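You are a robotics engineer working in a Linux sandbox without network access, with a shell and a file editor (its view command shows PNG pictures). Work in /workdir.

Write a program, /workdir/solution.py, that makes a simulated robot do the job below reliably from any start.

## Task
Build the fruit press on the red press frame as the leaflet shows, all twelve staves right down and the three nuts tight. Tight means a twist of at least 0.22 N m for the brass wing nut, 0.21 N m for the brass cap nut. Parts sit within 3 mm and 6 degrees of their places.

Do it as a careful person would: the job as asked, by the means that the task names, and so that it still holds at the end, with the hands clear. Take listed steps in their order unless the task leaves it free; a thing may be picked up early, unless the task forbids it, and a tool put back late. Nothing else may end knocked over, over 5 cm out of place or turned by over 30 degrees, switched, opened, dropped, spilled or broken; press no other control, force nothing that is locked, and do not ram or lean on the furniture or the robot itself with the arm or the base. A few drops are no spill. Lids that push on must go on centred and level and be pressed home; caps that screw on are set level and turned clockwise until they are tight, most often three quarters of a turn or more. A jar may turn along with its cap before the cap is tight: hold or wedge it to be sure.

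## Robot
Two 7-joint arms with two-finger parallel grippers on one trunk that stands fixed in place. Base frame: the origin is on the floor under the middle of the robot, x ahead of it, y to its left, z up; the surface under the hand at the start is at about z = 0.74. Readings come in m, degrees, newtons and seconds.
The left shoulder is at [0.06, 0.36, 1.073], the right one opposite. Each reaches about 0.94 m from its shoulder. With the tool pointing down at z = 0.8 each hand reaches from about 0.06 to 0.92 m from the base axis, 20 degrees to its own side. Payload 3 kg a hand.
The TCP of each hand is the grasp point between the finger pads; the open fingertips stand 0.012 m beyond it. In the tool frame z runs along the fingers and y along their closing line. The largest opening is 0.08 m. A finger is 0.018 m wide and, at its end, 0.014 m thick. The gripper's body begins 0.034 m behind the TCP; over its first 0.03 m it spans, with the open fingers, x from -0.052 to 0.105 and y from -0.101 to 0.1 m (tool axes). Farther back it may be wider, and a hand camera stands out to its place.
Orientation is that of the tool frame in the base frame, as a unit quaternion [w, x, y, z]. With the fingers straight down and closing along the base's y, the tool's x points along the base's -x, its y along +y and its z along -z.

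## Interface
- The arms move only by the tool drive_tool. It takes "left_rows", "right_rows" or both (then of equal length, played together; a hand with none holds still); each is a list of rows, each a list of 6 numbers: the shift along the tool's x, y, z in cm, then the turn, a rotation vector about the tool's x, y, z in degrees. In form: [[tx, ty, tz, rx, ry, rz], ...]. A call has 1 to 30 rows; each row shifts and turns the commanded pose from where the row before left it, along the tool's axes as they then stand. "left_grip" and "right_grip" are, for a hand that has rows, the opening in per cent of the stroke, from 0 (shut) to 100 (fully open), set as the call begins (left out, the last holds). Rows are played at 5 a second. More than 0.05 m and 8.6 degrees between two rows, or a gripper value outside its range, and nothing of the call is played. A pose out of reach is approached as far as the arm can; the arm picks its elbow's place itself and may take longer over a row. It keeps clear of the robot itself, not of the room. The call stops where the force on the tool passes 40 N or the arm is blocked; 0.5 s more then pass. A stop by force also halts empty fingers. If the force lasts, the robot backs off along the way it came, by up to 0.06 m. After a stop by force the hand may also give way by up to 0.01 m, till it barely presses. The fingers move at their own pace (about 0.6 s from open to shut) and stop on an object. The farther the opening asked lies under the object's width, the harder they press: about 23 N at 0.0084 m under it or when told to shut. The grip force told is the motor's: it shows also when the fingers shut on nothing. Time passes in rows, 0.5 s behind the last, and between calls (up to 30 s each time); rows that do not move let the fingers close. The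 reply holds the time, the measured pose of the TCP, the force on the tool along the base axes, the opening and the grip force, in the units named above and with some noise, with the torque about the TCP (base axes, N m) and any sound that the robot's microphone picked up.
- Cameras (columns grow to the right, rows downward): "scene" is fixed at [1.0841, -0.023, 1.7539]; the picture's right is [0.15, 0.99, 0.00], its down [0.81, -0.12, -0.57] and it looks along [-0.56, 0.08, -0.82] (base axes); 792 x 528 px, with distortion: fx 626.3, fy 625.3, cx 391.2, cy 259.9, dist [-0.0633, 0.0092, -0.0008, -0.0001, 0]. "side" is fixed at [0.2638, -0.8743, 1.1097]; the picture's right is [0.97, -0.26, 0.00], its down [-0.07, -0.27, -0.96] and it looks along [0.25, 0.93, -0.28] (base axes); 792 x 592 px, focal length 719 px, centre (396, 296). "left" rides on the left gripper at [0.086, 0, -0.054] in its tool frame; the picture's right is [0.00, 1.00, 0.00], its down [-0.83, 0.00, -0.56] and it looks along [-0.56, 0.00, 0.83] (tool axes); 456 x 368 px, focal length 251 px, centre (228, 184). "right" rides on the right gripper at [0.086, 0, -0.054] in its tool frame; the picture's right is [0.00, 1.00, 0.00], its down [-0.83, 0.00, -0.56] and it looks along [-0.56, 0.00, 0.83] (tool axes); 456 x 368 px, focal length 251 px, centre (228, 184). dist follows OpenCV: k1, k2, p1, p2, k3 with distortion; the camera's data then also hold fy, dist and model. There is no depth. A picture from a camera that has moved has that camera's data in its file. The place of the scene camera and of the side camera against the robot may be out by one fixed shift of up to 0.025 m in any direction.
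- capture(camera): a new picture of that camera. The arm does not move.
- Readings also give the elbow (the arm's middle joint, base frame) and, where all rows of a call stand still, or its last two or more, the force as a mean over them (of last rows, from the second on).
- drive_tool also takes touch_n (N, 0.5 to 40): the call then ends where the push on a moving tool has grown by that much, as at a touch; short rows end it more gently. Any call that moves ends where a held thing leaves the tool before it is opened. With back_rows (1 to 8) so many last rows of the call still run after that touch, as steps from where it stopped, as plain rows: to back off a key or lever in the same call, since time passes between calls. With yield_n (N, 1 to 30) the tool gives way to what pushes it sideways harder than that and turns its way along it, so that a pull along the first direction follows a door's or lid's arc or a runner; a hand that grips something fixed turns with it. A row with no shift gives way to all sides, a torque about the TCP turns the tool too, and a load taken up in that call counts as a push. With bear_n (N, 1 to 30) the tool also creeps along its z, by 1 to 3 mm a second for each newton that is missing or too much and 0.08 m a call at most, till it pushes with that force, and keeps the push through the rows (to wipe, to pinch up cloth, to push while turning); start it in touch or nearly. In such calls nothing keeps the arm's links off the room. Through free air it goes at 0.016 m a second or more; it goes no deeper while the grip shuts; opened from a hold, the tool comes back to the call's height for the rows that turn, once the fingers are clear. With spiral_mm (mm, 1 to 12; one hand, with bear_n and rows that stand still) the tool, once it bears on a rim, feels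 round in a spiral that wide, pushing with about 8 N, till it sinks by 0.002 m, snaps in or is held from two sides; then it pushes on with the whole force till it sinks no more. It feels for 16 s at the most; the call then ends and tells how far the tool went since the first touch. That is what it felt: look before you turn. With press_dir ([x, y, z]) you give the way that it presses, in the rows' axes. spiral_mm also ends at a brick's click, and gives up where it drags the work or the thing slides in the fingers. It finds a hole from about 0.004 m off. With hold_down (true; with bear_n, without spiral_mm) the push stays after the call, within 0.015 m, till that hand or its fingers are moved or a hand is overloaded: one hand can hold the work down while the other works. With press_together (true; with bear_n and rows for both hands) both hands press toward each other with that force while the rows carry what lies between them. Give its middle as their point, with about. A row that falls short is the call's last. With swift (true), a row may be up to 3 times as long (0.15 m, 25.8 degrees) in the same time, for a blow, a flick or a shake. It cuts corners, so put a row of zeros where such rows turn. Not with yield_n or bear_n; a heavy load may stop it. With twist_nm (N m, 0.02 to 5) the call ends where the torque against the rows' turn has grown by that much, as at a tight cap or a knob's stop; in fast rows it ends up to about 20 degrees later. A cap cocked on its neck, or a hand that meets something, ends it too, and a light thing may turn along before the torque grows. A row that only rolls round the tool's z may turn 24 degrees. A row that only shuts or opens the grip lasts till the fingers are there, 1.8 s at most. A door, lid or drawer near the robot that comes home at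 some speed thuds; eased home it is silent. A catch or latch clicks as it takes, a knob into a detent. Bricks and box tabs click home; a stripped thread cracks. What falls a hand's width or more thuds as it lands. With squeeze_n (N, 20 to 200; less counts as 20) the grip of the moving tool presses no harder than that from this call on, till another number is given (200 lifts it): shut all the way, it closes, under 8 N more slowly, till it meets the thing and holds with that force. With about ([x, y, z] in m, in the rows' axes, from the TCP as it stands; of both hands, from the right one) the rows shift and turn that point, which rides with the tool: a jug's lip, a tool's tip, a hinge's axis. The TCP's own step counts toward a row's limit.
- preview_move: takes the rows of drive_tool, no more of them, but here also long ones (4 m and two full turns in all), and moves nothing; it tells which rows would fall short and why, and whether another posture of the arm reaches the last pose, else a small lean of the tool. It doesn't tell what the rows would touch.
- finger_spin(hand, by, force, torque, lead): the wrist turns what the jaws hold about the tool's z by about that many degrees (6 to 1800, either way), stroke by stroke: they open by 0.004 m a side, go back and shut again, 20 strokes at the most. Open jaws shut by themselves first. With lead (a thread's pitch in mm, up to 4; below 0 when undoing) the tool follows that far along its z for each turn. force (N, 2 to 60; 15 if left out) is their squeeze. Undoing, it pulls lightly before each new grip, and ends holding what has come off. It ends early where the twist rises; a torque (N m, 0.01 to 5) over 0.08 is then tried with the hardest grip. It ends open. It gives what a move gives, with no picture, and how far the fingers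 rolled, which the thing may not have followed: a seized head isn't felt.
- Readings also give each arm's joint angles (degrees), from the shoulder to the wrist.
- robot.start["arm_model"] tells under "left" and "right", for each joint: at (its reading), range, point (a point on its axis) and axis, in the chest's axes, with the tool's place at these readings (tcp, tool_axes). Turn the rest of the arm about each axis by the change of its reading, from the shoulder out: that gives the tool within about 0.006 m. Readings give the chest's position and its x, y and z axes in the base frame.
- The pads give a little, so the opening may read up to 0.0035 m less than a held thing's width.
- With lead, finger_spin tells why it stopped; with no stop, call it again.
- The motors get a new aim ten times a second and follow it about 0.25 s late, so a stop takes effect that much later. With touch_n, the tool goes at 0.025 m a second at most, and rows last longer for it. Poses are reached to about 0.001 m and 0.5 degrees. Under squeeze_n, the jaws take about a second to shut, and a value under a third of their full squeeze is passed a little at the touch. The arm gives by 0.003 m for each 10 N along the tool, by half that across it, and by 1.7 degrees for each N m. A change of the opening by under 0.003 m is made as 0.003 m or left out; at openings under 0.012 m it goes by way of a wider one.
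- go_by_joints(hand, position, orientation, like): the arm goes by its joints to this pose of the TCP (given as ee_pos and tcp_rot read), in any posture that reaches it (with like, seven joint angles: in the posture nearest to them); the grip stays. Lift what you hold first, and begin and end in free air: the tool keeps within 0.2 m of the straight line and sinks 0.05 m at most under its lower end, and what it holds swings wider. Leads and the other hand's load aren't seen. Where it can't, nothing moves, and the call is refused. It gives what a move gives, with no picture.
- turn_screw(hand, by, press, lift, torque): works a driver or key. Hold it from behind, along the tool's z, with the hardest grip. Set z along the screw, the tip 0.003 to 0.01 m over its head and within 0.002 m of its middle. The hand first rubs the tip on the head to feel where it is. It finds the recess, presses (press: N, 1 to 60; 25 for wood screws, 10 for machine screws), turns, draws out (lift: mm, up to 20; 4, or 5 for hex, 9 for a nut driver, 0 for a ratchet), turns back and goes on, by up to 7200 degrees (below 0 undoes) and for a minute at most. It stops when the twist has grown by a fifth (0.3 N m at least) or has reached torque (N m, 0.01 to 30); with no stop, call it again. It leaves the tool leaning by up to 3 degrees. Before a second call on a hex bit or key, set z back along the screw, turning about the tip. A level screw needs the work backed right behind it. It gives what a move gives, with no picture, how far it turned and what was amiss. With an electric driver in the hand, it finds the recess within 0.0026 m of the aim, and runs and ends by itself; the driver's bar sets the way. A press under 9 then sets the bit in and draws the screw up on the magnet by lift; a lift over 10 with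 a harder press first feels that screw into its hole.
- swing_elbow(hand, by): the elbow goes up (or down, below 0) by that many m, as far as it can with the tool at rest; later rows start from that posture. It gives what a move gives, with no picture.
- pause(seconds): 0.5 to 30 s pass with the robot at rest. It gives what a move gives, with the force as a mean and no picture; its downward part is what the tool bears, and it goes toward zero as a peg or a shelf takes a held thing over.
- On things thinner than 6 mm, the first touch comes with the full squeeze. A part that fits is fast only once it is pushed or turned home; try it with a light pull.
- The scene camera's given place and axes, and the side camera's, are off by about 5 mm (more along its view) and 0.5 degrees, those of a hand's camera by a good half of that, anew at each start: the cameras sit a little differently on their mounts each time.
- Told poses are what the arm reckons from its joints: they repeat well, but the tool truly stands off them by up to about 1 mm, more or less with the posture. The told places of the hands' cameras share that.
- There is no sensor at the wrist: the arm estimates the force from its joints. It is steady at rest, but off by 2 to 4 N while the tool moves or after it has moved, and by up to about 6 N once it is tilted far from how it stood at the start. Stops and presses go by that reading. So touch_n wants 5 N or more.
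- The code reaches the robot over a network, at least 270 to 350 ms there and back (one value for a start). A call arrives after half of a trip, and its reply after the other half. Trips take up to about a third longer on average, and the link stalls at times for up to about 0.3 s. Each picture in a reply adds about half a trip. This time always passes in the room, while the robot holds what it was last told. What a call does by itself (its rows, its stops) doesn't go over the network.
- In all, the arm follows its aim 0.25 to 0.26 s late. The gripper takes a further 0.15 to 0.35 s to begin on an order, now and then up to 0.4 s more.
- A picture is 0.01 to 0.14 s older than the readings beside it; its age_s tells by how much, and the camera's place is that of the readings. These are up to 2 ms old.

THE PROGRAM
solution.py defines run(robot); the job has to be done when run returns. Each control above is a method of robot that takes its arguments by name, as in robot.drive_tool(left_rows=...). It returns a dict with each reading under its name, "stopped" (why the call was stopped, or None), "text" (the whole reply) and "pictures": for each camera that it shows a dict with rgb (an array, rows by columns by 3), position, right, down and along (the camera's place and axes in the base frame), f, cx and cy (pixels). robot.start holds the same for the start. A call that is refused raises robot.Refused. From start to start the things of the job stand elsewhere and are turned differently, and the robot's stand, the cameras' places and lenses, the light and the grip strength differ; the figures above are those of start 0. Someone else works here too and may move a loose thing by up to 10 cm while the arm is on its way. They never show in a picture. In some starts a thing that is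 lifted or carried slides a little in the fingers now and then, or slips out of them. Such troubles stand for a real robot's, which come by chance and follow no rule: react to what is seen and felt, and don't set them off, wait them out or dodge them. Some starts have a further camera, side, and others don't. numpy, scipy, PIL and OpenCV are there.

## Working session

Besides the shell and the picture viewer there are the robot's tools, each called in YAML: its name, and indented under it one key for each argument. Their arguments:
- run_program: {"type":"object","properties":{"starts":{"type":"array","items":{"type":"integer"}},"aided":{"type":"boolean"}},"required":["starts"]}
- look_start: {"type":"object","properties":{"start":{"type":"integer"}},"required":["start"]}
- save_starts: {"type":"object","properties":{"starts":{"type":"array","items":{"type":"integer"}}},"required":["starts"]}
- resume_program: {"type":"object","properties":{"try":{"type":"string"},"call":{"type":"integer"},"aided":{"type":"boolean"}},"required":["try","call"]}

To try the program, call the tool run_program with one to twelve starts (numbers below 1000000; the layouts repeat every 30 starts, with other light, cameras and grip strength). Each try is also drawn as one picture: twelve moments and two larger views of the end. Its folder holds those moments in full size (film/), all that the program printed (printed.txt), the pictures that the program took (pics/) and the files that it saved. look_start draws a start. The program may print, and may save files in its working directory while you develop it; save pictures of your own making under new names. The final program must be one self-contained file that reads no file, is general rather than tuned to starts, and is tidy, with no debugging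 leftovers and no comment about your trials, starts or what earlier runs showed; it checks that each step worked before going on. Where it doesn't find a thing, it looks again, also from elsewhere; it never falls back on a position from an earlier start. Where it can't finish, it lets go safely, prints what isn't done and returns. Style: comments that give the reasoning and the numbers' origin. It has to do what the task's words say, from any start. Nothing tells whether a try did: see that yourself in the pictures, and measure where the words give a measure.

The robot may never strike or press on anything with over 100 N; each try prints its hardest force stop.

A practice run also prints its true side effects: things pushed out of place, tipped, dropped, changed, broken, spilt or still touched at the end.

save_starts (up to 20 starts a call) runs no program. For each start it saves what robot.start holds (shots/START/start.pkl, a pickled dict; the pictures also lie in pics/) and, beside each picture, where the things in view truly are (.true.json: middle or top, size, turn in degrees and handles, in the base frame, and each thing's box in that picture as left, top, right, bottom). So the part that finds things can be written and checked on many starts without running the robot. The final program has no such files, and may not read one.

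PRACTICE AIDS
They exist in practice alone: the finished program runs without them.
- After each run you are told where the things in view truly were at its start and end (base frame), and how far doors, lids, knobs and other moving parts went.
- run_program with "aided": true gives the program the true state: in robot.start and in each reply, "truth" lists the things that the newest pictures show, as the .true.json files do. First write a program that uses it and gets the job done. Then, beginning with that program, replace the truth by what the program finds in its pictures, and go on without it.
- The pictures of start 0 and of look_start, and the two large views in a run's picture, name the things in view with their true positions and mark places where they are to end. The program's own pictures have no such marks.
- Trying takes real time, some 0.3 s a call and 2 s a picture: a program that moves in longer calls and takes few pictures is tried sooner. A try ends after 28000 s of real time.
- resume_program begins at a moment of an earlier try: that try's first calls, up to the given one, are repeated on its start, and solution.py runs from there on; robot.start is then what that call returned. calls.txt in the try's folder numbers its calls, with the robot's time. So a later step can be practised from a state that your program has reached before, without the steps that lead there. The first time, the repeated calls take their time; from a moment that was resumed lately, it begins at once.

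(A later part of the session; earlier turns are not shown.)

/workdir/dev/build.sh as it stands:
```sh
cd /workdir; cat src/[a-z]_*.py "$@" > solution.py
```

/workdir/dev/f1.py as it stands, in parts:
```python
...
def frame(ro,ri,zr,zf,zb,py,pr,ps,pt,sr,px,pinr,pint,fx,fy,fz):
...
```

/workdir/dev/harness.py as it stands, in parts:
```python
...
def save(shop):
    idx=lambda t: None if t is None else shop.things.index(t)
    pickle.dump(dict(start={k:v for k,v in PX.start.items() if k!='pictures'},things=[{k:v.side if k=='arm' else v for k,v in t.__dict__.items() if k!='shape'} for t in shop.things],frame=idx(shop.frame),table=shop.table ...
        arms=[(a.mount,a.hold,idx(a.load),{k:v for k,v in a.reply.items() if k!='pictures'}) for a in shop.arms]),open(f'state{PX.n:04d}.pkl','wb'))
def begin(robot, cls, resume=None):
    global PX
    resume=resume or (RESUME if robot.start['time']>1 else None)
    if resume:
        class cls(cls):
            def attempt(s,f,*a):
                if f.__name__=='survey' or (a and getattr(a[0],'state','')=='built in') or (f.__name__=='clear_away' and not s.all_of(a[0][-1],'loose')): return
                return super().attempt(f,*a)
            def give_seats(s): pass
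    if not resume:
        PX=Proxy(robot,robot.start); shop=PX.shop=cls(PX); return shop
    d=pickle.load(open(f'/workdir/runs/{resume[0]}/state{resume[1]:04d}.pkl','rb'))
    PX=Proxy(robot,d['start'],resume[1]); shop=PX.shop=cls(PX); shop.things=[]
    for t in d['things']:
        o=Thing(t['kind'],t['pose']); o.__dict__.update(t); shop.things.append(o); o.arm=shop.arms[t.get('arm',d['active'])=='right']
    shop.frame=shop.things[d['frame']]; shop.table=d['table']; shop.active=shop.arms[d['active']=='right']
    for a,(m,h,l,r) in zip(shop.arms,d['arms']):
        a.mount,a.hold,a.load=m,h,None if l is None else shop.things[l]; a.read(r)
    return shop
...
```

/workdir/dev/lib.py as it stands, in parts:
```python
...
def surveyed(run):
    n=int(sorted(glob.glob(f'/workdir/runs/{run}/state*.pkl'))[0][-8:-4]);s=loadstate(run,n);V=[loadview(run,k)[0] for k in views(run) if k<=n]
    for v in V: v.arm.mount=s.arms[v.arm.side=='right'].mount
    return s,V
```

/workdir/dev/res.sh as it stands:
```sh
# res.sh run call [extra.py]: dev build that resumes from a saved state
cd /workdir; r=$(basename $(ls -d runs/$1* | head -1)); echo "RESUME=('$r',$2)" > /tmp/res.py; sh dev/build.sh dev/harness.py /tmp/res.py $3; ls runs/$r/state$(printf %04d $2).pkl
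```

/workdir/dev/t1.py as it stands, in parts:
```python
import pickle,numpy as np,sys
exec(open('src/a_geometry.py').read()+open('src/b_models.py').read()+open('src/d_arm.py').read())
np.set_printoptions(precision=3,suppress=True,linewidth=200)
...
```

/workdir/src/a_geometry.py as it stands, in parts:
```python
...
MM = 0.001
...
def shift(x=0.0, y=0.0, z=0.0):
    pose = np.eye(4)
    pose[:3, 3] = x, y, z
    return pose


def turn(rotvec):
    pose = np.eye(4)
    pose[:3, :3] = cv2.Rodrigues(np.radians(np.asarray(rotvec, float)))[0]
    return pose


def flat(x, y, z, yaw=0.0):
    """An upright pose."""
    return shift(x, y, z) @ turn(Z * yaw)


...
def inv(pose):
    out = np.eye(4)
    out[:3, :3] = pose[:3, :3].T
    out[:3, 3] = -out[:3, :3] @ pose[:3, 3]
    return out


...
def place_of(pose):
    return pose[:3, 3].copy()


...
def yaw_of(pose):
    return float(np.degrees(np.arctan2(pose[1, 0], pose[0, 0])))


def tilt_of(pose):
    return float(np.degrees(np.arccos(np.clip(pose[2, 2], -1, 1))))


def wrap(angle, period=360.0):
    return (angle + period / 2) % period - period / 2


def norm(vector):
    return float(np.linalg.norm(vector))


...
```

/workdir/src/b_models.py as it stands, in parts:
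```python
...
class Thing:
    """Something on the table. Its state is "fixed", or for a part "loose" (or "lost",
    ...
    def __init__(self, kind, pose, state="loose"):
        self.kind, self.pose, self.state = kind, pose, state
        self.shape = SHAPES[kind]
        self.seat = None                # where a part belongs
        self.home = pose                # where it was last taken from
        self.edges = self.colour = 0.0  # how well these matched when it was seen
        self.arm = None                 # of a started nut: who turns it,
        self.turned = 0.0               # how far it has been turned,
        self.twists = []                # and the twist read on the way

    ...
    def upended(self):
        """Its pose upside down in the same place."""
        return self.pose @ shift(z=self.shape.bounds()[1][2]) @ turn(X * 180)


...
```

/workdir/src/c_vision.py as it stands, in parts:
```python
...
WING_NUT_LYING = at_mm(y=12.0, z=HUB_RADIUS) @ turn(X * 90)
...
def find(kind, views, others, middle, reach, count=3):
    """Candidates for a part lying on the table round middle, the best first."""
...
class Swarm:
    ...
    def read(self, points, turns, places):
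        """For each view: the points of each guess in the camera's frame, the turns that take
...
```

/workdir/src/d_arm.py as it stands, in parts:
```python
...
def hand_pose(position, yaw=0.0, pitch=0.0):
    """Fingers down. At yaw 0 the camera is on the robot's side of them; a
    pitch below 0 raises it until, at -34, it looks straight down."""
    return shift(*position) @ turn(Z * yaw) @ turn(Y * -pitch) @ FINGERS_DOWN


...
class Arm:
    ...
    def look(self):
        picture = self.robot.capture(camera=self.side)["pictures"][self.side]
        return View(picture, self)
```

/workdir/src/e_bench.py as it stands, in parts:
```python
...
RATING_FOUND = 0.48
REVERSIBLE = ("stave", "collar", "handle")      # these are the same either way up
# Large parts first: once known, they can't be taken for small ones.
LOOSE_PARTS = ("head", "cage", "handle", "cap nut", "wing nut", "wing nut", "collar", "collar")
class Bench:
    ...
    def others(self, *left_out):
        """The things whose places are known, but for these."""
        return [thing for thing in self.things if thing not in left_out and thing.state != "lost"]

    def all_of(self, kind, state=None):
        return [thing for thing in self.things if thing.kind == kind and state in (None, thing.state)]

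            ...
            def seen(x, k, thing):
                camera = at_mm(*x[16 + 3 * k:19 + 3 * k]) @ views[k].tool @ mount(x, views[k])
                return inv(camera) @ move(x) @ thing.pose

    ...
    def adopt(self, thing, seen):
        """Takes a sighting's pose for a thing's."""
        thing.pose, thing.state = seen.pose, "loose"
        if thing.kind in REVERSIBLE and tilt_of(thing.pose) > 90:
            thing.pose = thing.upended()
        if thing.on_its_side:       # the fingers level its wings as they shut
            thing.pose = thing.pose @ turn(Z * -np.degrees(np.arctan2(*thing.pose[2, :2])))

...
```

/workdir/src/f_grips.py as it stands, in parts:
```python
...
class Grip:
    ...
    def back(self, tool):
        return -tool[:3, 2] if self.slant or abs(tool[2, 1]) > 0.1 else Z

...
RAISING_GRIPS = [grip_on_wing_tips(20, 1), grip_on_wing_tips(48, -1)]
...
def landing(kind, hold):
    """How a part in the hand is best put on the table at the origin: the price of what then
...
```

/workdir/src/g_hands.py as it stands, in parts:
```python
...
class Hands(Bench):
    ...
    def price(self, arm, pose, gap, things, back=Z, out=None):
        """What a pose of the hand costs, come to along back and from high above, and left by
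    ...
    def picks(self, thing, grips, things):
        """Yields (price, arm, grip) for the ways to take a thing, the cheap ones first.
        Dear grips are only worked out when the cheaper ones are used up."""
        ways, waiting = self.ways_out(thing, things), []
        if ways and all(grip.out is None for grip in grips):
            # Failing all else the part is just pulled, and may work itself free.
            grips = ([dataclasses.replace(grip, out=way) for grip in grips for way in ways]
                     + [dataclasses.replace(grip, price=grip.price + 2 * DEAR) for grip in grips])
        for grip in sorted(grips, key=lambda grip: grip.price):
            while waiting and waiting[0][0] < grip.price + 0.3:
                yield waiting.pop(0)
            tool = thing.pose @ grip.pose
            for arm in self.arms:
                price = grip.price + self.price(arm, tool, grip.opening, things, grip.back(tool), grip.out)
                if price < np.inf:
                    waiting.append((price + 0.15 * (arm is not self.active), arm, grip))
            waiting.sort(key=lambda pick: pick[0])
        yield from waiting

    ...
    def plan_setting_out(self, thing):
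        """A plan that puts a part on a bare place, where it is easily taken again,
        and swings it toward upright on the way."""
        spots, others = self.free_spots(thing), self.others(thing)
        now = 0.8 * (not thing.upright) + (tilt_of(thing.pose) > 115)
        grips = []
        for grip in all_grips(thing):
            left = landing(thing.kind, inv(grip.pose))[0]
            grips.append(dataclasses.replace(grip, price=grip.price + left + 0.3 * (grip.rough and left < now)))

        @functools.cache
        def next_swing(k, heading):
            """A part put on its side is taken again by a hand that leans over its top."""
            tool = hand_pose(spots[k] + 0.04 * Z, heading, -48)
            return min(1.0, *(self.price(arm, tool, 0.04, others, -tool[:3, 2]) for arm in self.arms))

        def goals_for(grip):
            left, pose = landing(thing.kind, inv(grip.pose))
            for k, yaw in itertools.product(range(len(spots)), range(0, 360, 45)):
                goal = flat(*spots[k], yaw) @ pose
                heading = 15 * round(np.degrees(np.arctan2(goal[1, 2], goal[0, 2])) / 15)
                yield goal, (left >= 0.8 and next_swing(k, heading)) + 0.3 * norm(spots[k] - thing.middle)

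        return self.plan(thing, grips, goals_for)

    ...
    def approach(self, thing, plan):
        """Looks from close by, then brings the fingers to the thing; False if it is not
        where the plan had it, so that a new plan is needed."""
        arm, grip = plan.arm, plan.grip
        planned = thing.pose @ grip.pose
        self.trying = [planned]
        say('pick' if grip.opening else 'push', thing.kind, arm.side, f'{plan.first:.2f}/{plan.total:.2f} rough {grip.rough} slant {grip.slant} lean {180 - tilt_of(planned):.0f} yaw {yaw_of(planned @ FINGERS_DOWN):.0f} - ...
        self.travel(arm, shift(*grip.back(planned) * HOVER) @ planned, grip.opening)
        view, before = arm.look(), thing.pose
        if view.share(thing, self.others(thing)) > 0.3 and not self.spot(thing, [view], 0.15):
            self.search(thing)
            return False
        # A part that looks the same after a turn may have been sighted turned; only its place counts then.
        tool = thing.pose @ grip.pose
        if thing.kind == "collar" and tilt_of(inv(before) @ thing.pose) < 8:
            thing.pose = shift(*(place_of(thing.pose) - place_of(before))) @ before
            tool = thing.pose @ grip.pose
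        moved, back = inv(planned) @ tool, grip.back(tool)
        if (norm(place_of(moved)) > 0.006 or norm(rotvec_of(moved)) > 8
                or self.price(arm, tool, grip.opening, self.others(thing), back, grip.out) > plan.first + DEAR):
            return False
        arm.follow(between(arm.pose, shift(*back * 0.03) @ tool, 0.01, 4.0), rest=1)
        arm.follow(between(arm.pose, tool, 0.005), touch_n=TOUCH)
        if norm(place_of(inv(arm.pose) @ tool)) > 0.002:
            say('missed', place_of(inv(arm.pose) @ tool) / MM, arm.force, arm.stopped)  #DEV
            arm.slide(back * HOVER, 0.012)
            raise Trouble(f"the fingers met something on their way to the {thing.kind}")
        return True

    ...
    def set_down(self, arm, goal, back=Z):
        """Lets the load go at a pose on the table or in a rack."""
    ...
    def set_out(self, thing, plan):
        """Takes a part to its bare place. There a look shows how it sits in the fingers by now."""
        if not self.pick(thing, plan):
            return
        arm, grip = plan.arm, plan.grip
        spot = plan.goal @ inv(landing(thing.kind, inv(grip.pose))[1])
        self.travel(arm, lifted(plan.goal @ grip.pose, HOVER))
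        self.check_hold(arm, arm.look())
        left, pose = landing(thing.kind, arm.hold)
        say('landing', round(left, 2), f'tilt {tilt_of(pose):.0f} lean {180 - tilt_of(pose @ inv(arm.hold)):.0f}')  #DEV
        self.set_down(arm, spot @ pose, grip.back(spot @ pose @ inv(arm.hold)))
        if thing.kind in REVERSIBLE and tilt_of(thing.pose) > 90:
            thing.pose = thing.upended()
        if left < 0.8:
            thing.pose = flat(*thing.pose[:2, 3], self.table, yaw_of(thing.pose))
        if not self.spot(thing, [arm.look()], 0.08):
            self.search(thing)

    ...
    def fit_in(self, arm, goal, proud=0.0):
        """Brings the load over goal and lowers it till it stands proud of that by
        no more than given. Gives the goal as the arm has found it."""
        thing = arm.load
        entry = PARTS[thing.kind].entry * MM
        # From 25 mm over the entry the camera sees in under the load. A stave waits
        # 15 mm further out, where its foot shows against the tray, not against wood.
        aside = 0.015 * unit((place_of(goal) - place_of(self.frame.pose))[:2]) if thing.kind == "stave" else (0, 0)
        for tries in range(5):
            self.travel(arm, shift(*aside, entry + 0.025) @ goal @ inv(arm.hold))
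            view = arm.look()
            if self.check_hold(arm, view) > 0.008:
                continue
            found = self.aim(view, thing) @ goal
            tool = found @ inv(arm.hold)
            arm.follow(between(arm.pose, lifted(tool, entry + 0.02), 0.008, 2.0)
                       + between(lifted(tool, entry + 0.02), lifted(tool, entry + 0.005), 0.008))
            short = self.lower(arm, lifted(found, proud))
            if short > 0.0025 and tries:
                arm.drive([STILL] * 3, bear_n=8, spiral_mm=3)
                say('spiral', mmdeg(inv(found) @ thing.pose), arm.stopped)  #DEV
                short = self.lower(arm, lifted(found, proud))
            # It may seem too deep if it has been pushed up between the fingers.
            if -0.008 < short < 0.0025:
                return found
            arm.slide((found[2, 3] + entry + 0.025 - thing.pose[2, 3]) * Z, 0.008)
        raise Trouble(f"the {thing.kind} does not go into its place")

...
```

```bash
cd /workdir; python - <<'E'
import re
p='src/g_hands.py';s=open(p).read()
s=s.replace('''            left = landing(thing.kind, inv(grip.pose))[0]
            grips.append(dataclasses.replace(grip, price=grip.price + left + 0.3 * (grip.rough and left < now)))
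''','''            # A rough grip makes an unsure swing, and mere moves, one after another, lead nowhere.
            left = landing(thing.kind, inv(grip.pose))[0]
            doubt = 0.3 * grip.rough if left < now else 0.7 * thing.moves
            grips.append(dataclasses.replace(grip, price=grip.price + left + doubt))
''')
s=s.replace('''            tool = hand_pose(spots[k] + 0.04 * Z, heading, -48)
            return min(1.0, *(self.price(arm, tool, 0.04, others, -tool[:3, 2]) for arm in self.arms))
''','''            if thing.kind == "wing nut":
                tool = flat(*spots[k], heading + 90) @ WING_NUT_LYING @ RAISING_GRIPS[1].pose
            else:
                tool = hand_pose(spots[k] + 0.04 * Z, heading, -48)
            return min(2.0, *(self.price(arm, tool, 0.054, others) for arm in self.arms))
''')
s=s.replace('''        self.set_down(arm, spot @ pose, grip.back(spot @ pose @ inv(arm.hold)))
''','''        self.set_down(arm, spot @ pose, grip.back(spot @ pose @ inv(arm.hold)))
        thing.moves += 1
''')
open(p,'w').write(s)
p='src/b_models.py';s=open(p).read()
s=s.replace('''        self.edges = self.colour = 0.0  # how well''','''        self.moves = 0                  # how often it has been set out
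        self.edges = self.colour = 0.0  # how well''')
open(p,'w').write(s)
p='dev/harness.py';s=open(p).read()
s=s.replace('''not s.all_of(a[0][-1],'loose')): return
''','''not s.all_of(a[0][-1],'loose')): return True
''')
s=s.replace('''o=Thing(t['kind'],t['pose']); o.__dict__.update(t); shop.things.append(o); o.arm=shop.arms[t.get('arm',d['active'])=='right']''','''o=Thing(t['kind'],t['pose']); t.pop('rating',0); o.__dict__.update(t); shop.things.append(o); o.arm=shop.arms[t['arm']=='right'] if t.get('arm') else None''')
s=s.replace('''v.side if k=='arm' else v''','''v and v.side if k=='arm' else v''')
open(p,'w').write(s)
E
export OMP_NUM_THREADS=1; (python dev/dry.py 8 > /tmp/o1.txt 2>&1 &) ; python dev/dry.py 15 > /tmp/o2.txt 2>&1; sleep 20; cat /tmp/o1.txt /tmp/o2.txt
```

```text
8 cpu 40 sim 656 picks 24 collar|1.71/1.78|20|R wing|1.46/1.68|10|R wing|1.31/1.40|20|R
15 cpu 56 sim 684 picks 24 collar|2.00/2.23|48|R|S wing|1.66/2.04|10|R stave|0.98/1.12|0 wing|1.59/1.75|48|R wing|1.33/1.47|34|R
```

```bash
cd /workdir; python - <<'E'
p='src/e_bench.py';s=open(p).read()
s=s.replace('''        """Takes a sighting's pose for a thing's."""
        thing.pose, thing.state = seen.pose, "loose"
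        if thing.kind in REVERSIBLE and tilt_of(thing.pose) > 90:
            thing.pose = thing.upended()
''','''        """Takes a sighting's pose for a thing's. Of the poses that look the
        same, it keeps the one that is right way up and nearest the old one."""
        upend = thing.kind in REVERSIBLE and seen.pose[:3, 2] @ (Z + 0.3 * thing.pose[:3, 2]) < 0
        pose = seen.upended() if upend else seen.pose
        yaw = yaw_of(inv(thing.pose) @ pose)
        thing.pose, thing.state = pose @ turn(Z * (wrap(yaw, SYMMETRY[thing.kind]) - yaw)), "loose"
''')
s=s.replace('''REVERSIBLE = ("stave", "collar", "handle")      # these are the same either way up
''','''# The turn after which a part is the same, and the parts that are the same either way up.
SYMMETRY = {"cage": 180, "stave": 180, "head": 180, "collar": 0.01, "wing nut": 180, "handle": 90, "cap nut": 36}
REVERSIBLE = ("stave", "collar", "handle")
''')
open(p,'w').write(s)
p='src/g_hands.py';s=open(p).read()
s=s.replace('''        view, before = arm.look(), thing.pose
''','''        view = arm.look()
''')
s=s.replace('''        # A part that looks the same after a turn may have been sighted turned; only its place counts then.
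        tool = thing.pose @ grip.pose
        if thing.kind == "collar" and tilt_of(inv(before) @ thing.pose) < 8:
            thing.pose = shift(*(place_of(thing.pose) - place_of(before))) @ before
            tool = thing.pose @ grip.pose
''','''        tool = thing.pose @ grip.pose
''')
s=s.replace('''        if thing.kind in REVERSIBLE and tilt_of(thing.pose) > 90:
            thing.pose = thing.upended()
        if left < 0.8:
''','''        self.adopt(thing, thing)
        if left < 0.8:
''')
open(p,'w').write(s)
E
cat > dev/t18.py <<'E'
"""offline survey on saved views"""
exec(open('/workdir/dev/lib.py').read())
for run in sys.argv[1:]:
    run=os.path.basename(glob.glob(f'/workdir/runs/{run}')[0]);t0=time.time()
    s,V=surveyed(run);old=[t for t in s.things];s.things=[t for t in old if t.kind in('pedestal','frame','rack','stave')]
    middle=place_of(s.frame.pose);out=[]
    for l in find("leaflet",V,s.others(),middle+.3*X,.25,1):
        out.append(f'leaf {l.edges:.2f}/{l.colour:.2f}');s.things.append(Thing('leaflet',l.pose,'fixed'))
    for kind in LOOSE_PARTS:
        f=find(kind,V,s.others(),middle,.75,1 if kind in('head','cage') else 3)
        d=min(norm(t.middle-f[0].middle) for t in old if t.kind==kind)/MM if f else -1
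        out.append(f'{kind[:3]} {f[0].rating:.2f}' +(f'({f[1].rating:.2f})' if len(f)>1 else '')+(f' !!{d:.0f}' if d>2 else '') if f else kind+' none')
        if f: s.things.append(Thing(kind,f[0].pose))
    print(run,f'{time.time()-t0:.0f}s',*out,flush=True)
E
export OMP_NUM_THREADS=1; (python dev/t18.py '025*31' '025*38' '025*39' '025*43' > /tmp/o1.txt 2>&1 &) ; python dev/t18.py '025*45' '025*52' '025*57' '021*' > /tmp/o2.txt 2>&1; sleep 10; cat /tmp/o1.txt /tmp/o2.txt
```

```text
025_start31 10s leaf 0.73/0.74 hea 0.83 cag 0.73 han 0.58(0.35) cap 0.75(0.42) win 0.77(0.69) win 0.69(0.34) col 0.79(0.74) col 0.74(0.36)
025_start38 10s leaf 0.84/0.74 hea 0.86 cag 0.73 han 0.59(0.31) cap 0.77(0.39) win 0.79(0.77) win 0.77(0.38) col 0.82(0.79) col 0.79(0.30)
025_start39 11s leaf 0.79/0.74 hea 0.88 cag 0.74 han 0.60(0.37) cap 0.75(0.43) win 0.78(0.68) win 0.68(0.37) col 0.82(0.79) col 0.79(0.37)
025_start43 11s leaf 0.82/0.74 hea 0.87 cag 0.79 han 0.66(0.33) cap 0.75(0.43) win 0.77(0.73) win 0.73(0.42) col 0.82(0.73) col 0.73(0.36)
025_start45 11s leaf 0.80/0.75 hea 0.85 cag 0.66 han 0.56(0.30) cap 0.77(0.40) win 0.73(0.72) win 0.72(0.35) col 0.81(0.77) col 0.77(0.35)
025_start52 10s leaf 0.81/0.75 hea 0.86 cag 0.64 han 0.55(0.26) cap 0.71(0.43) win 0.77(0.76) win 0.76(0.34) col 0.78(0.75) col 0.75(0.40)
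025_start57 10s leaf 0.63/0.76 hea 0.86 cag 0.72 han 0.58(0.32) cap 0.74(0.45) win 0.80(0.77) win 0.77(0.29) col 0.80(0.78) col 0.78(0.42)
021_start100 11s leaf 0.70/0.76 hea 0.77 cag 0.63 han 0.55(0.25) cap 0.67(0.40) win 0.75(0.67) win 0.67(0.30) col 0.78(0.65) col 0.65(0.30)
```

```bash
cd /workdir; sh dev/build.sh dev/harness.py; python -c "import ast;ast.parse(open('solution.py').read())"; python -m pyflakes solution.py 2>/dev/null | head
```

```text
(no output)
```

run_program:
  starts: [31,32,38,39,43,45,52,57,100,64]

```text
start 31: the program ran to its end; ended at 2707 s after 1162 calls; force stops 1, the hardest at 52 N; side effects: none; picture: runs/026_start31/film.png
truly, at the start (base frame, m): black hoop cage middle [0.769, 0.252, 0.784], turned -31.0 degrees; beech stave middle [0.51, 0.065, 0.804], turned -90.0 degrees; beech stave middle [0.556, 0.065, 0.804], turned -90.0 degrees; beech stave middle [0.602, 0.065, 0.804], turned -90.0 degrees; beech stave middle [0.648, 0.065, 0.804], turned -90.0 degrees; beech stave middle [0.694, 0.065, 0.804], turned -90.0 degrees; beech stave middle [0.74, 0.065, 0.804], turned -90.0 degrees; beech stave middle [0.51, -0.365, 0.804], turned -90.0 degrees; beech stave middle [0.556, -0.365, 0.804], turned -90.0 degrees; beech stave middle [0.602, -0.365, 0.804], turned -90.0 degrees; beech stave middle [0.648, -0.365, 0.804], turned -90.0 degrees; beech stave middle [0.694, -0.365, 0.804], turned -90.0 degrees; beech stave middle [0.74, -0.365, 0.804], turned -90.0 degrees; press head middle [0.653, -0.466, 0.812], turned 0.0 degrees; steel collar middle [0.518, -0.263, 0.744], turned 160.0 degrees; steel collar middle [0.441, -0.369, 0.744], turned -84.0 degrees
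truly, at the end (base frame, m): 
Trouble: the stave slipped out of the left hand.
Trouble: no hand can take the stave to its seat.
Trouble: no hand can take the stave to its seat.
Trouble: the stave slipped out of the right hand.
Trouble: the right hand fell short of its goal.
Trouble: the fingers met something on their way to the stave.
Trouble: the fingers met something on their way to the stave.
Trouble: the stave slipped out of the right hand.
Trouble: the stave slipped out of the right hand.
Trouble: the stave slipped out of the right hand.
Trouble: the right hand has no free way.
Trouble: the right hand has no free way.
Trouble: the right hand has no free way.
Trouble: the right hand has no free way.
The press is built.

start 32: the program ran to its end; ended at 1750 s after 750 calls; force stops 0; side effects: none; picture: runs/026_start32/film.png
truly, at the start (base frame, m): black hoop cage middle [0.586, 0.357, 0.784], turned -11.0 degrees; beech stave middle [0.36, 0.165, 0.804], turned -90.0 degrees; beech stave middle [0.406, 0.165, 0.804], turned -90.0 degrees; beech stave middle [0.452, 0.165, 0.804], turned -90.0 degrees; beech stave middle [0.498, 0.165, 0.804], turned -90.0 degrees; beech stave middle [0.544, 0.165, 0.804], turned -90.0 degrees; beech stave middle [0.59, 0.165, 0.804], turned -90.0 degrees; beech stave middle [0.36, -0.265, 0.804], turned -90.0 degrees; beech stave middle [0.406, -0.265, 0.804], turned -90.0 degrees; beech stave middle [0.452, -0.265, 0.804], turned -90.0 degrees; beech stave middle [0.498, -0.265, 0.804], turned -90.0 degrees; beech stave middle [0.544, -0.265, 0.804], turned -90.0 degrees; beech stave middle [0.59, -0.265, 0.804], turned -90.0 degrees; press head middle [0.607, -0.5, 0.812], turned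 -86.0 degrees; steel collar middle [0.572, 0.109, 0.744], turned -179.0 degrees; steel collar middle [0.439, -0.185, 0.744], turned -82.0 degrees
truly, at the end (base frame, m): black hoop cage middle [0.5, -0.05, 0.829], turned -90.0 degrees; beech stave middle [0.436, -0.033, 0.845], turned -105.0 degrees; beech stave middle [0.453, -0.003, 0.845], turned -135.0 degrees; beech stave middle [0.483, 0.014, 0.845], turned -165.0 degrees; beech stave middle [0.517, 0.014, 0.845], turned -15.0 degrees; beech stave middle [0.547, -0.003, 0.845], turned 135.0 degrees; beech stave middle [0.564, -0.033, 0.845], turned -75.0 degrees; beech stave middle [0.436, -0.067, 0.845], turned -75.0 degrees; beech stave middle [0.453, -0.097, 0.845], turned -45.0 degrees; beech stave middle [0.483, -0.114, 0.845], turned -15.0 degrees; beech stave middle [0.518, -0.114, 0.845], turned -165.0 degrees; beech stave middle [0.547, -0.097, 0.845], turned 45.0 degrees; beech stave middle [0.565, -0.066, 0.845], turned -105.0 degrees; press head middle [0.5, -0.05, 0.954], turned -90.0 degrees; steel collar middle [0.5, 0.074, 0.944], turned 66.0 degrees; steel collar middle [0.5, -0.176, 0.944], turned -37.0 degrees
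The press is built.

start 38: the program ran to its end; ended at 1587 s after 734 calls; force stops 0; side effects: none; picture: runs/026_start38/film.png
truly, at the start (base frame, m): black hoop cage middle [0.652, 0.408, 0.784], turned -135.0 degrees; beech stave middle [0.46, 0.215, 0.804], turned -90.0 degrees; beech stave middle [0.506, 0.215, 0.804], turned -90.0 degrees; beech stave middle [0.552, 0.215, 0.804], turned -90.0 degrees; beech stave middle [0.598, 0.215, 0.804], turned -90.0 degrees; beech stave middle [0.644, 0.215, 0.804], turned -90.0 degrees; beech stave middle [0.69, 0.215, 0.804], turned -90.0 degrees; beech stave middle [0.46, -0.215, 0.804], turned -90.0 degrees; beech stave middle [0.506, -0.215, 0.804], turned -90.0 degrees; beech stave middle [0.552, -0.215, 0.804], turned -90.0 degrees; beech stave middle [0.598, -0.215, 0.804], turned -90.0 degrees; beech stave middle [0.644, -0.215, 0.804], turned -90.0 degrees; beech stave middle [0.69, -0.215, 0.804], turned -90.0 degrees; press head middle [0.57, -0.324, 0.812], turned 0.0 degrees; steel collar middle [0.47, 0.12, 0.744], turned -25.0 degrees; steel collar middle [0.528, -0.116, 0.744], turned -5.0 degrees
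truly, at the end (base frame, m): black hoop cage middle [0.6, -0.001, 0.829], turned 90.0 degrees; beech stave middle [0.536, 0.017, 0.845], turned -105.0 degrees; beech stave middle [0.553, 0.046, 0.845], turned 45.0 degrees; beech stave middle [0.583, 0.063, 0.845], turned 15.0 degrees; beech stave middle [0.617, 0.064, 0.845], turned -15.0 degrees; beech stave middle [0.647, 0.046, 0.845], turned 135.0 degrees; beech stave middle [0.664, 0.017, 0.845], turned -75.0 degrees; beech stave middle [0.536, -0.018, 0.845], turned -75.0 degrees; beech stave middle [0.553, -0.047, 0.845], turned 135.0 degrees; beech stave middle [0.583, -0.064, 0.845], turned 165.0 degrees; beech stave middle [0.617, -0.065, 0.845], turned -165.0 degrees; beech stave middle [0.647, -0.048, 0.845], turned 45.0 degrees; beech stave middle [0.664, -0.017, 0.845], turned -105.0 degrees; press head middle [0.599, 0.0, 0.954], turned -90.0 degrees; steel collar middle [0.599, 0.125, 0.944], turned -40.0 degrees; steel collar middle [0.6, -0.125, 0.944], turned 103.0 degrees
The press is built.

start 39: the program ran to its end; ended at 1603 s after 676 calls; force stops 0; side effects: none; picture: runs/026_start39/film.png
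truly, at the start (base frame, m): black hoop cage middle [0.652, 0.323, 0.784], turned -96.0 degrees; beech stave middle [0.41, 0.065, 0.804], turned -90.0 degrees; beech stave middle [0.456, 0.065, 0.804], turned -90.0 degrees; beech stave middle [0.502, 0.065, 0.804], turned -90.0 degrees; beech stave middle [0.548, 0.065, 0.804], turned -90.0 degrees; beech stave middle [0.594, 0.065, 0.804], turned -90.0 degrees; beech stave middle [0.64, 0.065, 0.804], turned -90.0 degrees; beech stave middle [0.41, -0.365, 0.804], turned -90.0 degrees; beech stave middle [0.456, -0.365, 0.804], turned -90.0 degrees; beech stave middle [0.502, -0.365, 0.804], turned -90.0 degrees; beech stave middle [0.548, -0.365, 0.804], turned -90.0 degrees; beech stave middle [0.594, -0.365, 0.804], turned -90.0 degrees; beech stave middle [0.64, -0.365, 0.804], turned -90.0 degrees; press head middle [0.515, -0.477, 0.812], turned 3.0 degrees; steel collar middle [0.718, -0.019, 0.744], turned -124.0 degrees; steel collar middle [0.363, -0.107, 0.744], turned -180.0 degrees
truly, at the end (base frame, m): black hoop cage middle [0.55, -0.151, 0.829], turned -90.0 degrees; beech stave middle [0.486, -0.134, 0.845], turned -105.0 degrees; beech stave middle [0.503, -0.104, 0.845], turned 45.0 degrees; beech stave middle [0.532, -0.087, 0.845], turned -165.0 degrees; beech stave middle [0.567, -0.087, 0.845], turned -15.0 degrees; beech stave middle [0.596, -0.104, 0.845], turned 135.0 degrees; beech stave middle [0.614, -0.134, 0.845], turned -75.0 degrees; beech stave middle [0.486, -0.168, 0.845], turned -75.0 degrees; beech stave middle [0.503, -0.198, 0.845], turned 135.0 degrees; beech stave middle [0.533, -0.215, 0.845], turned 165.0 degrees; beech stave middle [0.566, -0.215, 0.845],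 turned -165.0 degrees; beech stave middle [0.597, -0.197, 0.845], turned -135.0 degrees; beech stave middle [0.613, -0.167, 0.845], turned -105.0 degrees; press head middle [0.55, -0.15, 0.954], turned -90.0 degrees; steel collar middle [0.549, -0.026, 0.944], turned -137.0 degrees; steel collar middle [0.551, -0.275, 0.944], turned -105.0 degrees
Trouble: the fingers met something on their way to the collar.
The press is built.

start 43: the program ran to its end; ended at 1807 s after 745 calls; force stops 0; side effects: none; picture: runs/026_start43/film.png
truly, at the start (base frame, m): black hoop cage middle [0.598, 0.433, 0.784], turned -171.0 degrees; beech stave middle [0.31, 0.265, 0.804], turned -90.0 degrees; beech stave middle [0.356, 0.265, 0.804], turned -90.0 degrees; beech stave middle [0.402, 0.265, 0.804], turned -90.0 degrees; beech stave middle [0.448, 0.265, 0.804], turned -90.0 degrees; beech stave middle [0.494, 0.265, 0.804], turned -90.0 degrees; beech stave middle [0.54, 0.265, 0.804], turned -90.0 degrees; beech stave middle [0.31, -0.165, 0.804], turned -90.0 degrees; beech stave middle [0.356, -0.165, 0.804], turned -90.0 degrees; beech stave middle [0.402, -0.165, 0.804], turned -90.0 degrees; beech stave middle [0.448, -0.165, 0.804], turned -90.0 degrees; beech stave middle [0.494, -0.165, 0.804], turned -90.0 degrees; beech stave middle [0.54, -0.165, 0.804], turned -90.0 degrees; press head middle [0.411, -0.269, 0.812], turned 0.0 degrees; steel collar middle [0.637, 0.112, 0.744], turned 171.0 degrees; steel collar middle [0.283, 0.068, 0.744], turned -141.0 degrees
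truly, at the end (base frame, m): black hoop cage middle [0.451, 0.05, 0.829], turned 90.0 degrees; beech stave middle [0.386, 0.067, 0.845], turned 75.0 degrees; beech stave middle [0.403, 0.097, 0.845], turned -135.0 degrees; beech stave middle [0.433, 0.114, 0.845], turned -165.0 degrees; beech stave middle [0.467, 0.114, 0.845], turned 165.0 degrees; beech stave middle [0.497, 0.096, 0.845], turned 135.0 degrees; beech stave middle [0.504, 0.218, 0.745], turned -81.0 degrees; beech stave middle [0.386, 0.033, 0.845], turned -75.0 degrees; beech stave middle [0.404, 0.004, 0.845], turned -45.0 degrees; beech stave middle [0.434, -0.014, 0.845], turned -15.0 degrees; beech stave middle [0.467, -0.014, 0.845], turned -165.0 degrees; beech stave middle [0.497, 0.003, 0.845], turned -135.0 degrees; beech stave middle [0.514, 0.033, 0.845], turned -105.0 degrees; press head middle [0.411, -0.269, 0.812], turned 0.0 degrees; steel collar middle [0.637, 0.112, 0.744], turned 171.0 degrees; steel collar middle [0.283, 0.068, 0.744], turned -141.0 degrees
Trouble: the stave slipped out of the right hand.
Trouble: the stave slipped out of the left hand.
Trouble: the stave slipped out of the right hand.
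Trouble: the stave slipped out of the right hand.
Trouble: the stave slipped out of the left hand.
Trouble: the stave slipped out of the left hand.
Trouble: the stave slipped out of the left hand.
Trouble: no hand can take the stave to its seat.
Trouble: no hand can take the stave to its seat.
Trouble: the stave slipped out of the right hand.
Trouble: no hand can take the stave to its seat.
Trouble: no hand can take the stave to its seat.
Trouble: the stave slipped out of the right hand.
Trouble: no hand can take the stave to its seat.
Trouble: no hand can take the stave to its seat.
Trouble: no hand can take the stave to its seat.
Not done: stave, head, handle, cap nut, wing nut, wing nut, collar, collar

start 45: the program ran to its end; ended at 1765 s after 766 calls; force stops 1, the hardest at 48 N; side effects: none; picture: runs/026_start45/film.png
truly, at the start (base frame, m): black hoop cage middle [0.531, 0.246, 0.784], turned -100.0 degrees; beech stave middle [0.36, 0.115, 0.804], turned -90.0 degrees; beech stave middle [0.406, 0.115, 0.804], turned -90.0 degrees; beech stave middle [0.452, 0.115, 0.804], turned -90.0 degrees; beech stave middle [0.498, 0.115, 0.804], turned -90.0 degrees; beech stave middle [0.544, 0.115, 0.804], turned -90.0 degrees; beech stave middle [0.59, 0.115, 0.804], turned -90.0 degrees; beech stave middle [0.36, -0.315, 0.804], turned -90.0 degrees; beech stave middle [0.406, -0.315, 0.804], turned -90.0 degrees; beech stave middle [0.452, -0.315, 0.804], turned -90.0 degrees; beech stave middle [0.498, -0.315, 0.804], turned -90.0 degrees; beech stave middle [0.544, -0.315, 0.804], turned -90.0 degrees; beech stave middle [0.59, -0.315, 0.804], turned -90.0 degrees; press head middle [0.415, -0.416, 0.812], turned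 1.0 degrees; steel collar middle [0.391, -0.051, 0.744], turned 49.0 degrees; steel collar middle [0.335, -0.074, 0.744], turned 86.0 degrees
truly, at the end (base frame, m): black hoop cage middle [0.5, -0.101, 0.829], turned -90.0 degrees; beech stave middle [0.437, -0.083, 0.845], turned -105.0 degrees; beech stave middle [0.454, -0.053, 0.845], turned 45.0 degrees; beech stave middle [0.483, -0.036, 0.845], turned -165.0 degrees; beech stave middle [0.518, -0.036, 0.845], turned -15.0 degrees; beech stave middle [0.547, -0.054, 0.845], turned 135.0 degrees; beech stave middle [0.564, -0.083, 0.845], turned -75.0 degrees; beech stave middle [0.437, -0.117, 0.845], turned -75.0 degrees; beech stave middle [0.454, -0.147, 0.845], turned -45.0 degrees; beech stave middle [0.484, -0.164, 0.845], turned 165.0 degrees; beech stave middle [0.518, -0.165, 0.845], turned -165.0 degrees; beech stave middle [0.547, -0.147, 0.845], turned 45.0 degrees; beech stave middle [0.565, -0.118, 0.845], turned -105.0 degrees; press head middle [0.5, -0.1, 0.954], turned -90.0 degrees; steel collar middle [0.5, 0.024, 0.944], turned -70.0 degrees; steel collar middle [0.5, -0.225, 0.944], turned 176.0 degrees
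Trouble: the right hand has no free way.
Trouble: no hand can take the stave to its seat.
Trouble: no hand can take the stave to its seat.
The press is built.

start 52: the program ran to its end; ended at 1743 s after 756 calls; force stops 0; side effects: none; picture: runs/026_start52/film.png
truly, at the start (base frame, m): black hoop cage middle [0.483, 0.194, 0.784], turned -94.0 degrees; beech stave middle [0.31, 0.065, 0.804], turned -90.0 degrees; beech stave middle [0.356, 0.065, 0.804], turned -90.0 degrees; beech stave middle [0.402, 0.065, 0.804], turned -90.0 degrees; beech stave middle [0.448, 0.065, 0.804], turned -90.0 degrees; beech stave middle [0.494, 0.065, 0.804], turned -90.0 degrees; beech stave middle [0.54, 0.065, 0.804], turned -90.0 degrees; beech stave middle [0.31, -0.365, 0.804], turned -90.0 degrees; beech stave middle [0.356, -0.365, 0.804], turned -90.0 degrees; beech stave middle [0.402, -0.365, 0.804], turned -90.0 degrees; beech stave middle [0.448, -0.365, 0.804], turned -90.0 degrees; beech stave middle [0.494, -0.365, 0.804], turned -90.0 degrees; beech stave middle [0.54, -0.365, 0.804], turned -90.0 degrees; press head middle [0.394, -0.466, 0.812], turned -3.0 degrees; steel collar middle [0.311, -0.228, 0.744], turned -51.0 degrees; steel collar middle [0.561, -0.278, 0.744], turned -71.0 degrees
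truly, at the end (base frame, m): black hoop cage middle [0.45, -0.15, 0.829], turned -90.0 degrees; beech stave middle [0.386, -0.133, 0.845], turned -105.0 degrees; beech stave middle [0.403, -0.103, 0.845], turned 45.0 degrees; beech stave middle [0.433, -0.086, 0.845], turned -165.0 degrees; beech stave middle [0.467, -0.086, 0.845], turned -15.0 degrees; beech stave middle [0.497, -0.103, 0.845], turned 135.0 degrees; beech stave middle [0.514, -0.133, 0.845], turned -75.0 degrees; beech stave middle [0.386, -0.167, 0.845], turned -75.0 degrees; beech stave middle [0.403, -0.196, 0.845], turned -45.0 degrees; beech stave middle [0.433, -0.214, 0.845], turned -15.0 degrees; beech stave middle [0.467, -0.214, 0.845], turned -165.0 degrees; beech stave middle [0.497, -0.197, 0.845], turned -135.0 degrees; beech stave middle [0.513, -0.167, 0.845], turned -105.0 degrees; press head middle [0.449, -0.15, 0.954], turned -90.0 degrees; steel collar middle [0.45, -0.025, 0.944], turned -171.0 degrees; steel collar middle [0.45, -0.274, 0.944], turned 21.0 degrees
Trouble: the collar could not be gripped.
Trouble: the fingers met something on their way to the collar.
Trouble: the wing nut could not be gripped.
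Trouble: the right hand fell short of its goal.
The press is built.

start 57: the program ran to its end; ended at 1758 s after 743 calls; force stops 0; side effects: none; picture: runs/026_start57/film.png
truly, at the start (base frame, m): black hoop cage middle [0.63, 0.289, 0.784], turned -130.0 degrees; beech stave middle [0.36, 0.115, 0.804], turned -90.0 degrees; beech stave middle [0.406, 0.115, 0.804], turned -90.0 degrees; beech stave middle [0.452, 0.115, 0.804], turned -90.0 degrees; beech stave middle [0.498, 0.115, 0.804], turned -90.0 degrees; beech stave middle [0.544, 0.115, 0.804], turned -90.0 degrees; beech stave middle [0.59, 0.115, 0.804], turned -90.0 degrees; beech stave middle [0.36, -0.315, 0.804], turned -90.0 degrees; beech stave middle [0.406, -0.315, 0.804], turned -90.0 degrees; beech stave middle [0.452, -0.315, 0.804], turned -90.0 degrees; beech stave middle [0.498, -0.315, 0.804], turned -90.0 degrees; beech stave middle [0.544, -0.315, 0.804], turned -90.0 degrees; beech stave middle [0.59, -0.315, 0.804], turned -90.0 degrees; press head middle [0.407, -0.424, 0.812], turned 0.0 degrees; steel collar middle [0.374, -0.067, 0.744], turned 94.0 degrees; steel collar middle [0.375, -0.004, 0.744], turned -15.0 degrees
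truly, at the end (base frame, m): black hoop cage middle [0.5, -0.101, 0.829], turned 90.0 degrees; beech stave middle [0.436, -0.083, 0.845], turned -105.0 degrees; beech stave middle [0.453, -0.054, 0.845], turned 45.0 degrees; beech stave middle [0.483, -0.036, 0.845], turned -165.0 degrees; beech stave middle [0.517, -0.036, 0.845], turned -15.0 degrees; beech stave middle [0.547, -0.054, 0.845], turned 135.0 degrees; beech stave middle [0.564, -0.084, 0.845], turned -75.0 degrees; beech stave middle [0.436, -0.118, 0.845], turned -75.0 degrees; beech stave middle [0.453, -0.147, 0.845], turned -45.0 degrees; beech stave middle [0.483, -0.164, 0.845], turned 165.0 degrees; beech stave middle [0.517, -0.165, 0.845], turned -165.0 degrees; beech stave middle [0.546, -0.147, 0.845], turned 45.0 degrees; beech stave middle [0.564, -0.117, 0.845], turned -105.0 degrees; press head middle [0.499, -0.1, 0.954], turned -90.0 degrees; steel collar middle [0.5, -0.224, 0.944], turned -113.0 degrees; steel collar middle [0.5, 0.024, 0.944], turned -21.0 degrees
Trouble: the wing nut could not be gripped.
Trouble: the wing nut could not be gripped.
The press is built.

start 100: the program ran to its end; ended at 1595 s after 788 calls; force stops 0; side effects: none; picture: runs/026_start100/film.png
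truly, at the start (base frame, m): black hoop cage middle [0.544, 0.38, 0.784], turned 71.0 degrees; beech stave middle [0.36, 0.215, 0.804], turned -90.0 degrees; beech stave middle [0.406, 0.215, 0.804], turned -90.0 degrees; beech stave middle [0.452, 0.215, 0.804], turned -90.0 degrees; beech stave middle [0.498, 0.215, 0.804], turned -90.0 degrees; beech stave middle [0.544, 0.215, 0.804], turned -90.0 degrees; beech stave middle [0.59, 0.215, 0.804], turned -90.0 degrees; beech stave middle [0.36, -0.215, 0.804], turned -90.0 degrees; beech stave middle [0.406, -0.215, 0.804], turned -90.0 degrees; beech stave middle [0.452, -0.215, 0.804], turned -90.0 degrees; beech stave middle [0.498, -0.215, 0.804], turned -90.0 degrees; beech stave middle [0.544, -0.215, 0.804], turned -90.0 degrees; beech stave middle [0.59, -0.215, 0.804], turned -90.0 degrees; press head middle [0.409, -0.314, 0.812], turned -3.0 degrees; steel collar middle [0.352, 0.077, 0.744], turned 64.0 degrees; steel collar middle [0.29, 0.236, 0.744], turned -179.0 degrees
truly, at the end (base frame, m): black hoop cage middle [0.501, -0.001, 0.829], turned 90.0 degrees; beech stave middle [0.437, 0.017, 0.845], turned -105.0 degrees; beech stave middle [0.454, 0.046, 0.845], turned -135.0 degrees; beech stave middle [0.483, 0.063, 0.845], turned -165.0 degrees; beech stave middle [0.517, 0.064, 0.845], turned -15.0 degrees; beech stave middle [0.547, 0.046, 0.845], turned 135.0 degrees; beech stave middle [0.564, 0.017, 0.845], turned -75.0 degrees; beech stave middle [0.437, -0.018, 0.845], turned -75.0 degrees; beech stave middle [0.454, -0.047, 0.845], turned -45.0 degrees; beech stave middle [0.483, -0.064, 0.845], turned -15.0 degrees; beech stave middle [0.517, -0.065, 0.845], turned -165.0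 degrees; beech stave middle [0.547, -0.047, 0.845], turned 45.0 degrees; beech stave middle [0.564, -0.018, 0.845], turned -105.0 degrees; press head middle [0.5, 0.0, 0.954], turned -90.0 degrees; steel collar middle [0.5, -0.124, 0.944], turned -176.0 degrees; steel collar middle [0.5, 0.124, 0.944], turned 158.0 degrees
The press is built.

start 64: the program ran to its end; ended at 747 s after 301 calls; force stops 1, the hardest at 43 N; side effects: none; picture: runs/026_start64/film.png
truly, at the start (base frame, m): black hoop cage middle [0.595, 0.357, 0.784], turned 88.0 degrees; beech stave middle [0.36, 0.165, 0.804], turned -90.0 degrees; beech stave middle [0.406, 0.165, 0.804], turned -90.0 degrees; beech stave middle [0.452, 0.165, 0.804], turned -90.0 degrees; beech stave middle [0.498, 0.165, 0.804], turned -90.0 degrees; beech stave middle [0.544, 0.165, 0.804], turned -90.0 degrees; beech stave middle [0.59, 0.165, 0.804], turned -90.0 degrees; beech stave middle [0.36, -0.265, 0.804], turned -90.0 degrees; beech stave middle [0.406, -0.265, 0.804], turned -90.0 degrees; beech stave middle [0.452, -0.265, 0.804], turned -90.0 degrees; beech stave middle [0.498, -0.265, 0.804], turned -90.0 degrees; beech stave middle [0.544, -0.265, 0.804], turned -90.0 degrees; beech stave middle [0.59, -0.265, 0.804], turned -90.0 degrees; press head middle [0.485, -0.385, 0.812], turned 0.0 degrees; steel collar middle [0.592, -0.13, 0.744], turned -71.0 degrees; steel collar middle [0.428, 0.077, 0.744], turned 44.0 degrees
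truly, at the end (base frame, m): black hoop cage middle [0.501, -0.05, 0.829], turned 90.0 degrees; beech stave middle [0.436, -0.033, 0.845], turned -105.0 degrees; beech stave middle [0.453, -0.004, 0.845], turned -135.0 degrees; beech stave middle [0.483, 0.014, 0.845], turned -165.0 degrees; beech stave middle [0.517, 0.013, 0.845], turned -15.0 degrees; beech stave middle [0.583, 0.058, 0.745], turned -125.0 degrees; beech stave middle [0.564, -0.033, 0.845], turned -75.0 degrees; beech stave middle [0.436, -0.067, 0.845], turned -75.0 degrees; beech stave middle [0.453, -0.097, 0.845], turned -45.0 degrees; beech stave middle [0.483, -0.114, 0.845], turned -15.0 degrees; beech stave middle [0.517, -0.114, 0.845], turned -165.0 degrees; beech stave middle [0.547, -0.097, 0.845], turned 45.0 degrees; beech stave middle [0.564, -0.068, 0.845], turned -105.0 degrees; press head middle [0.485, -0.385, 0.812], turned 0.0 degrees; steel collar middle [0.592, -0.13, 0.744], turned -71.0 degrees; steel collar middle [0.428, 0.077, 0.744], turned 44.0 degrees
Trouble: the stave slipped out of the left hand.
Trouble: no hand can take the stave to its seat.
Trouble: no hand can take the stave to its seat.
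Trouble: no hand can take the stave to its seat.
Trouble: no hand can take the stave to its seat.
Not done: stave, head, handle, cap nut, wing nut, wing nut, collar, collar
```

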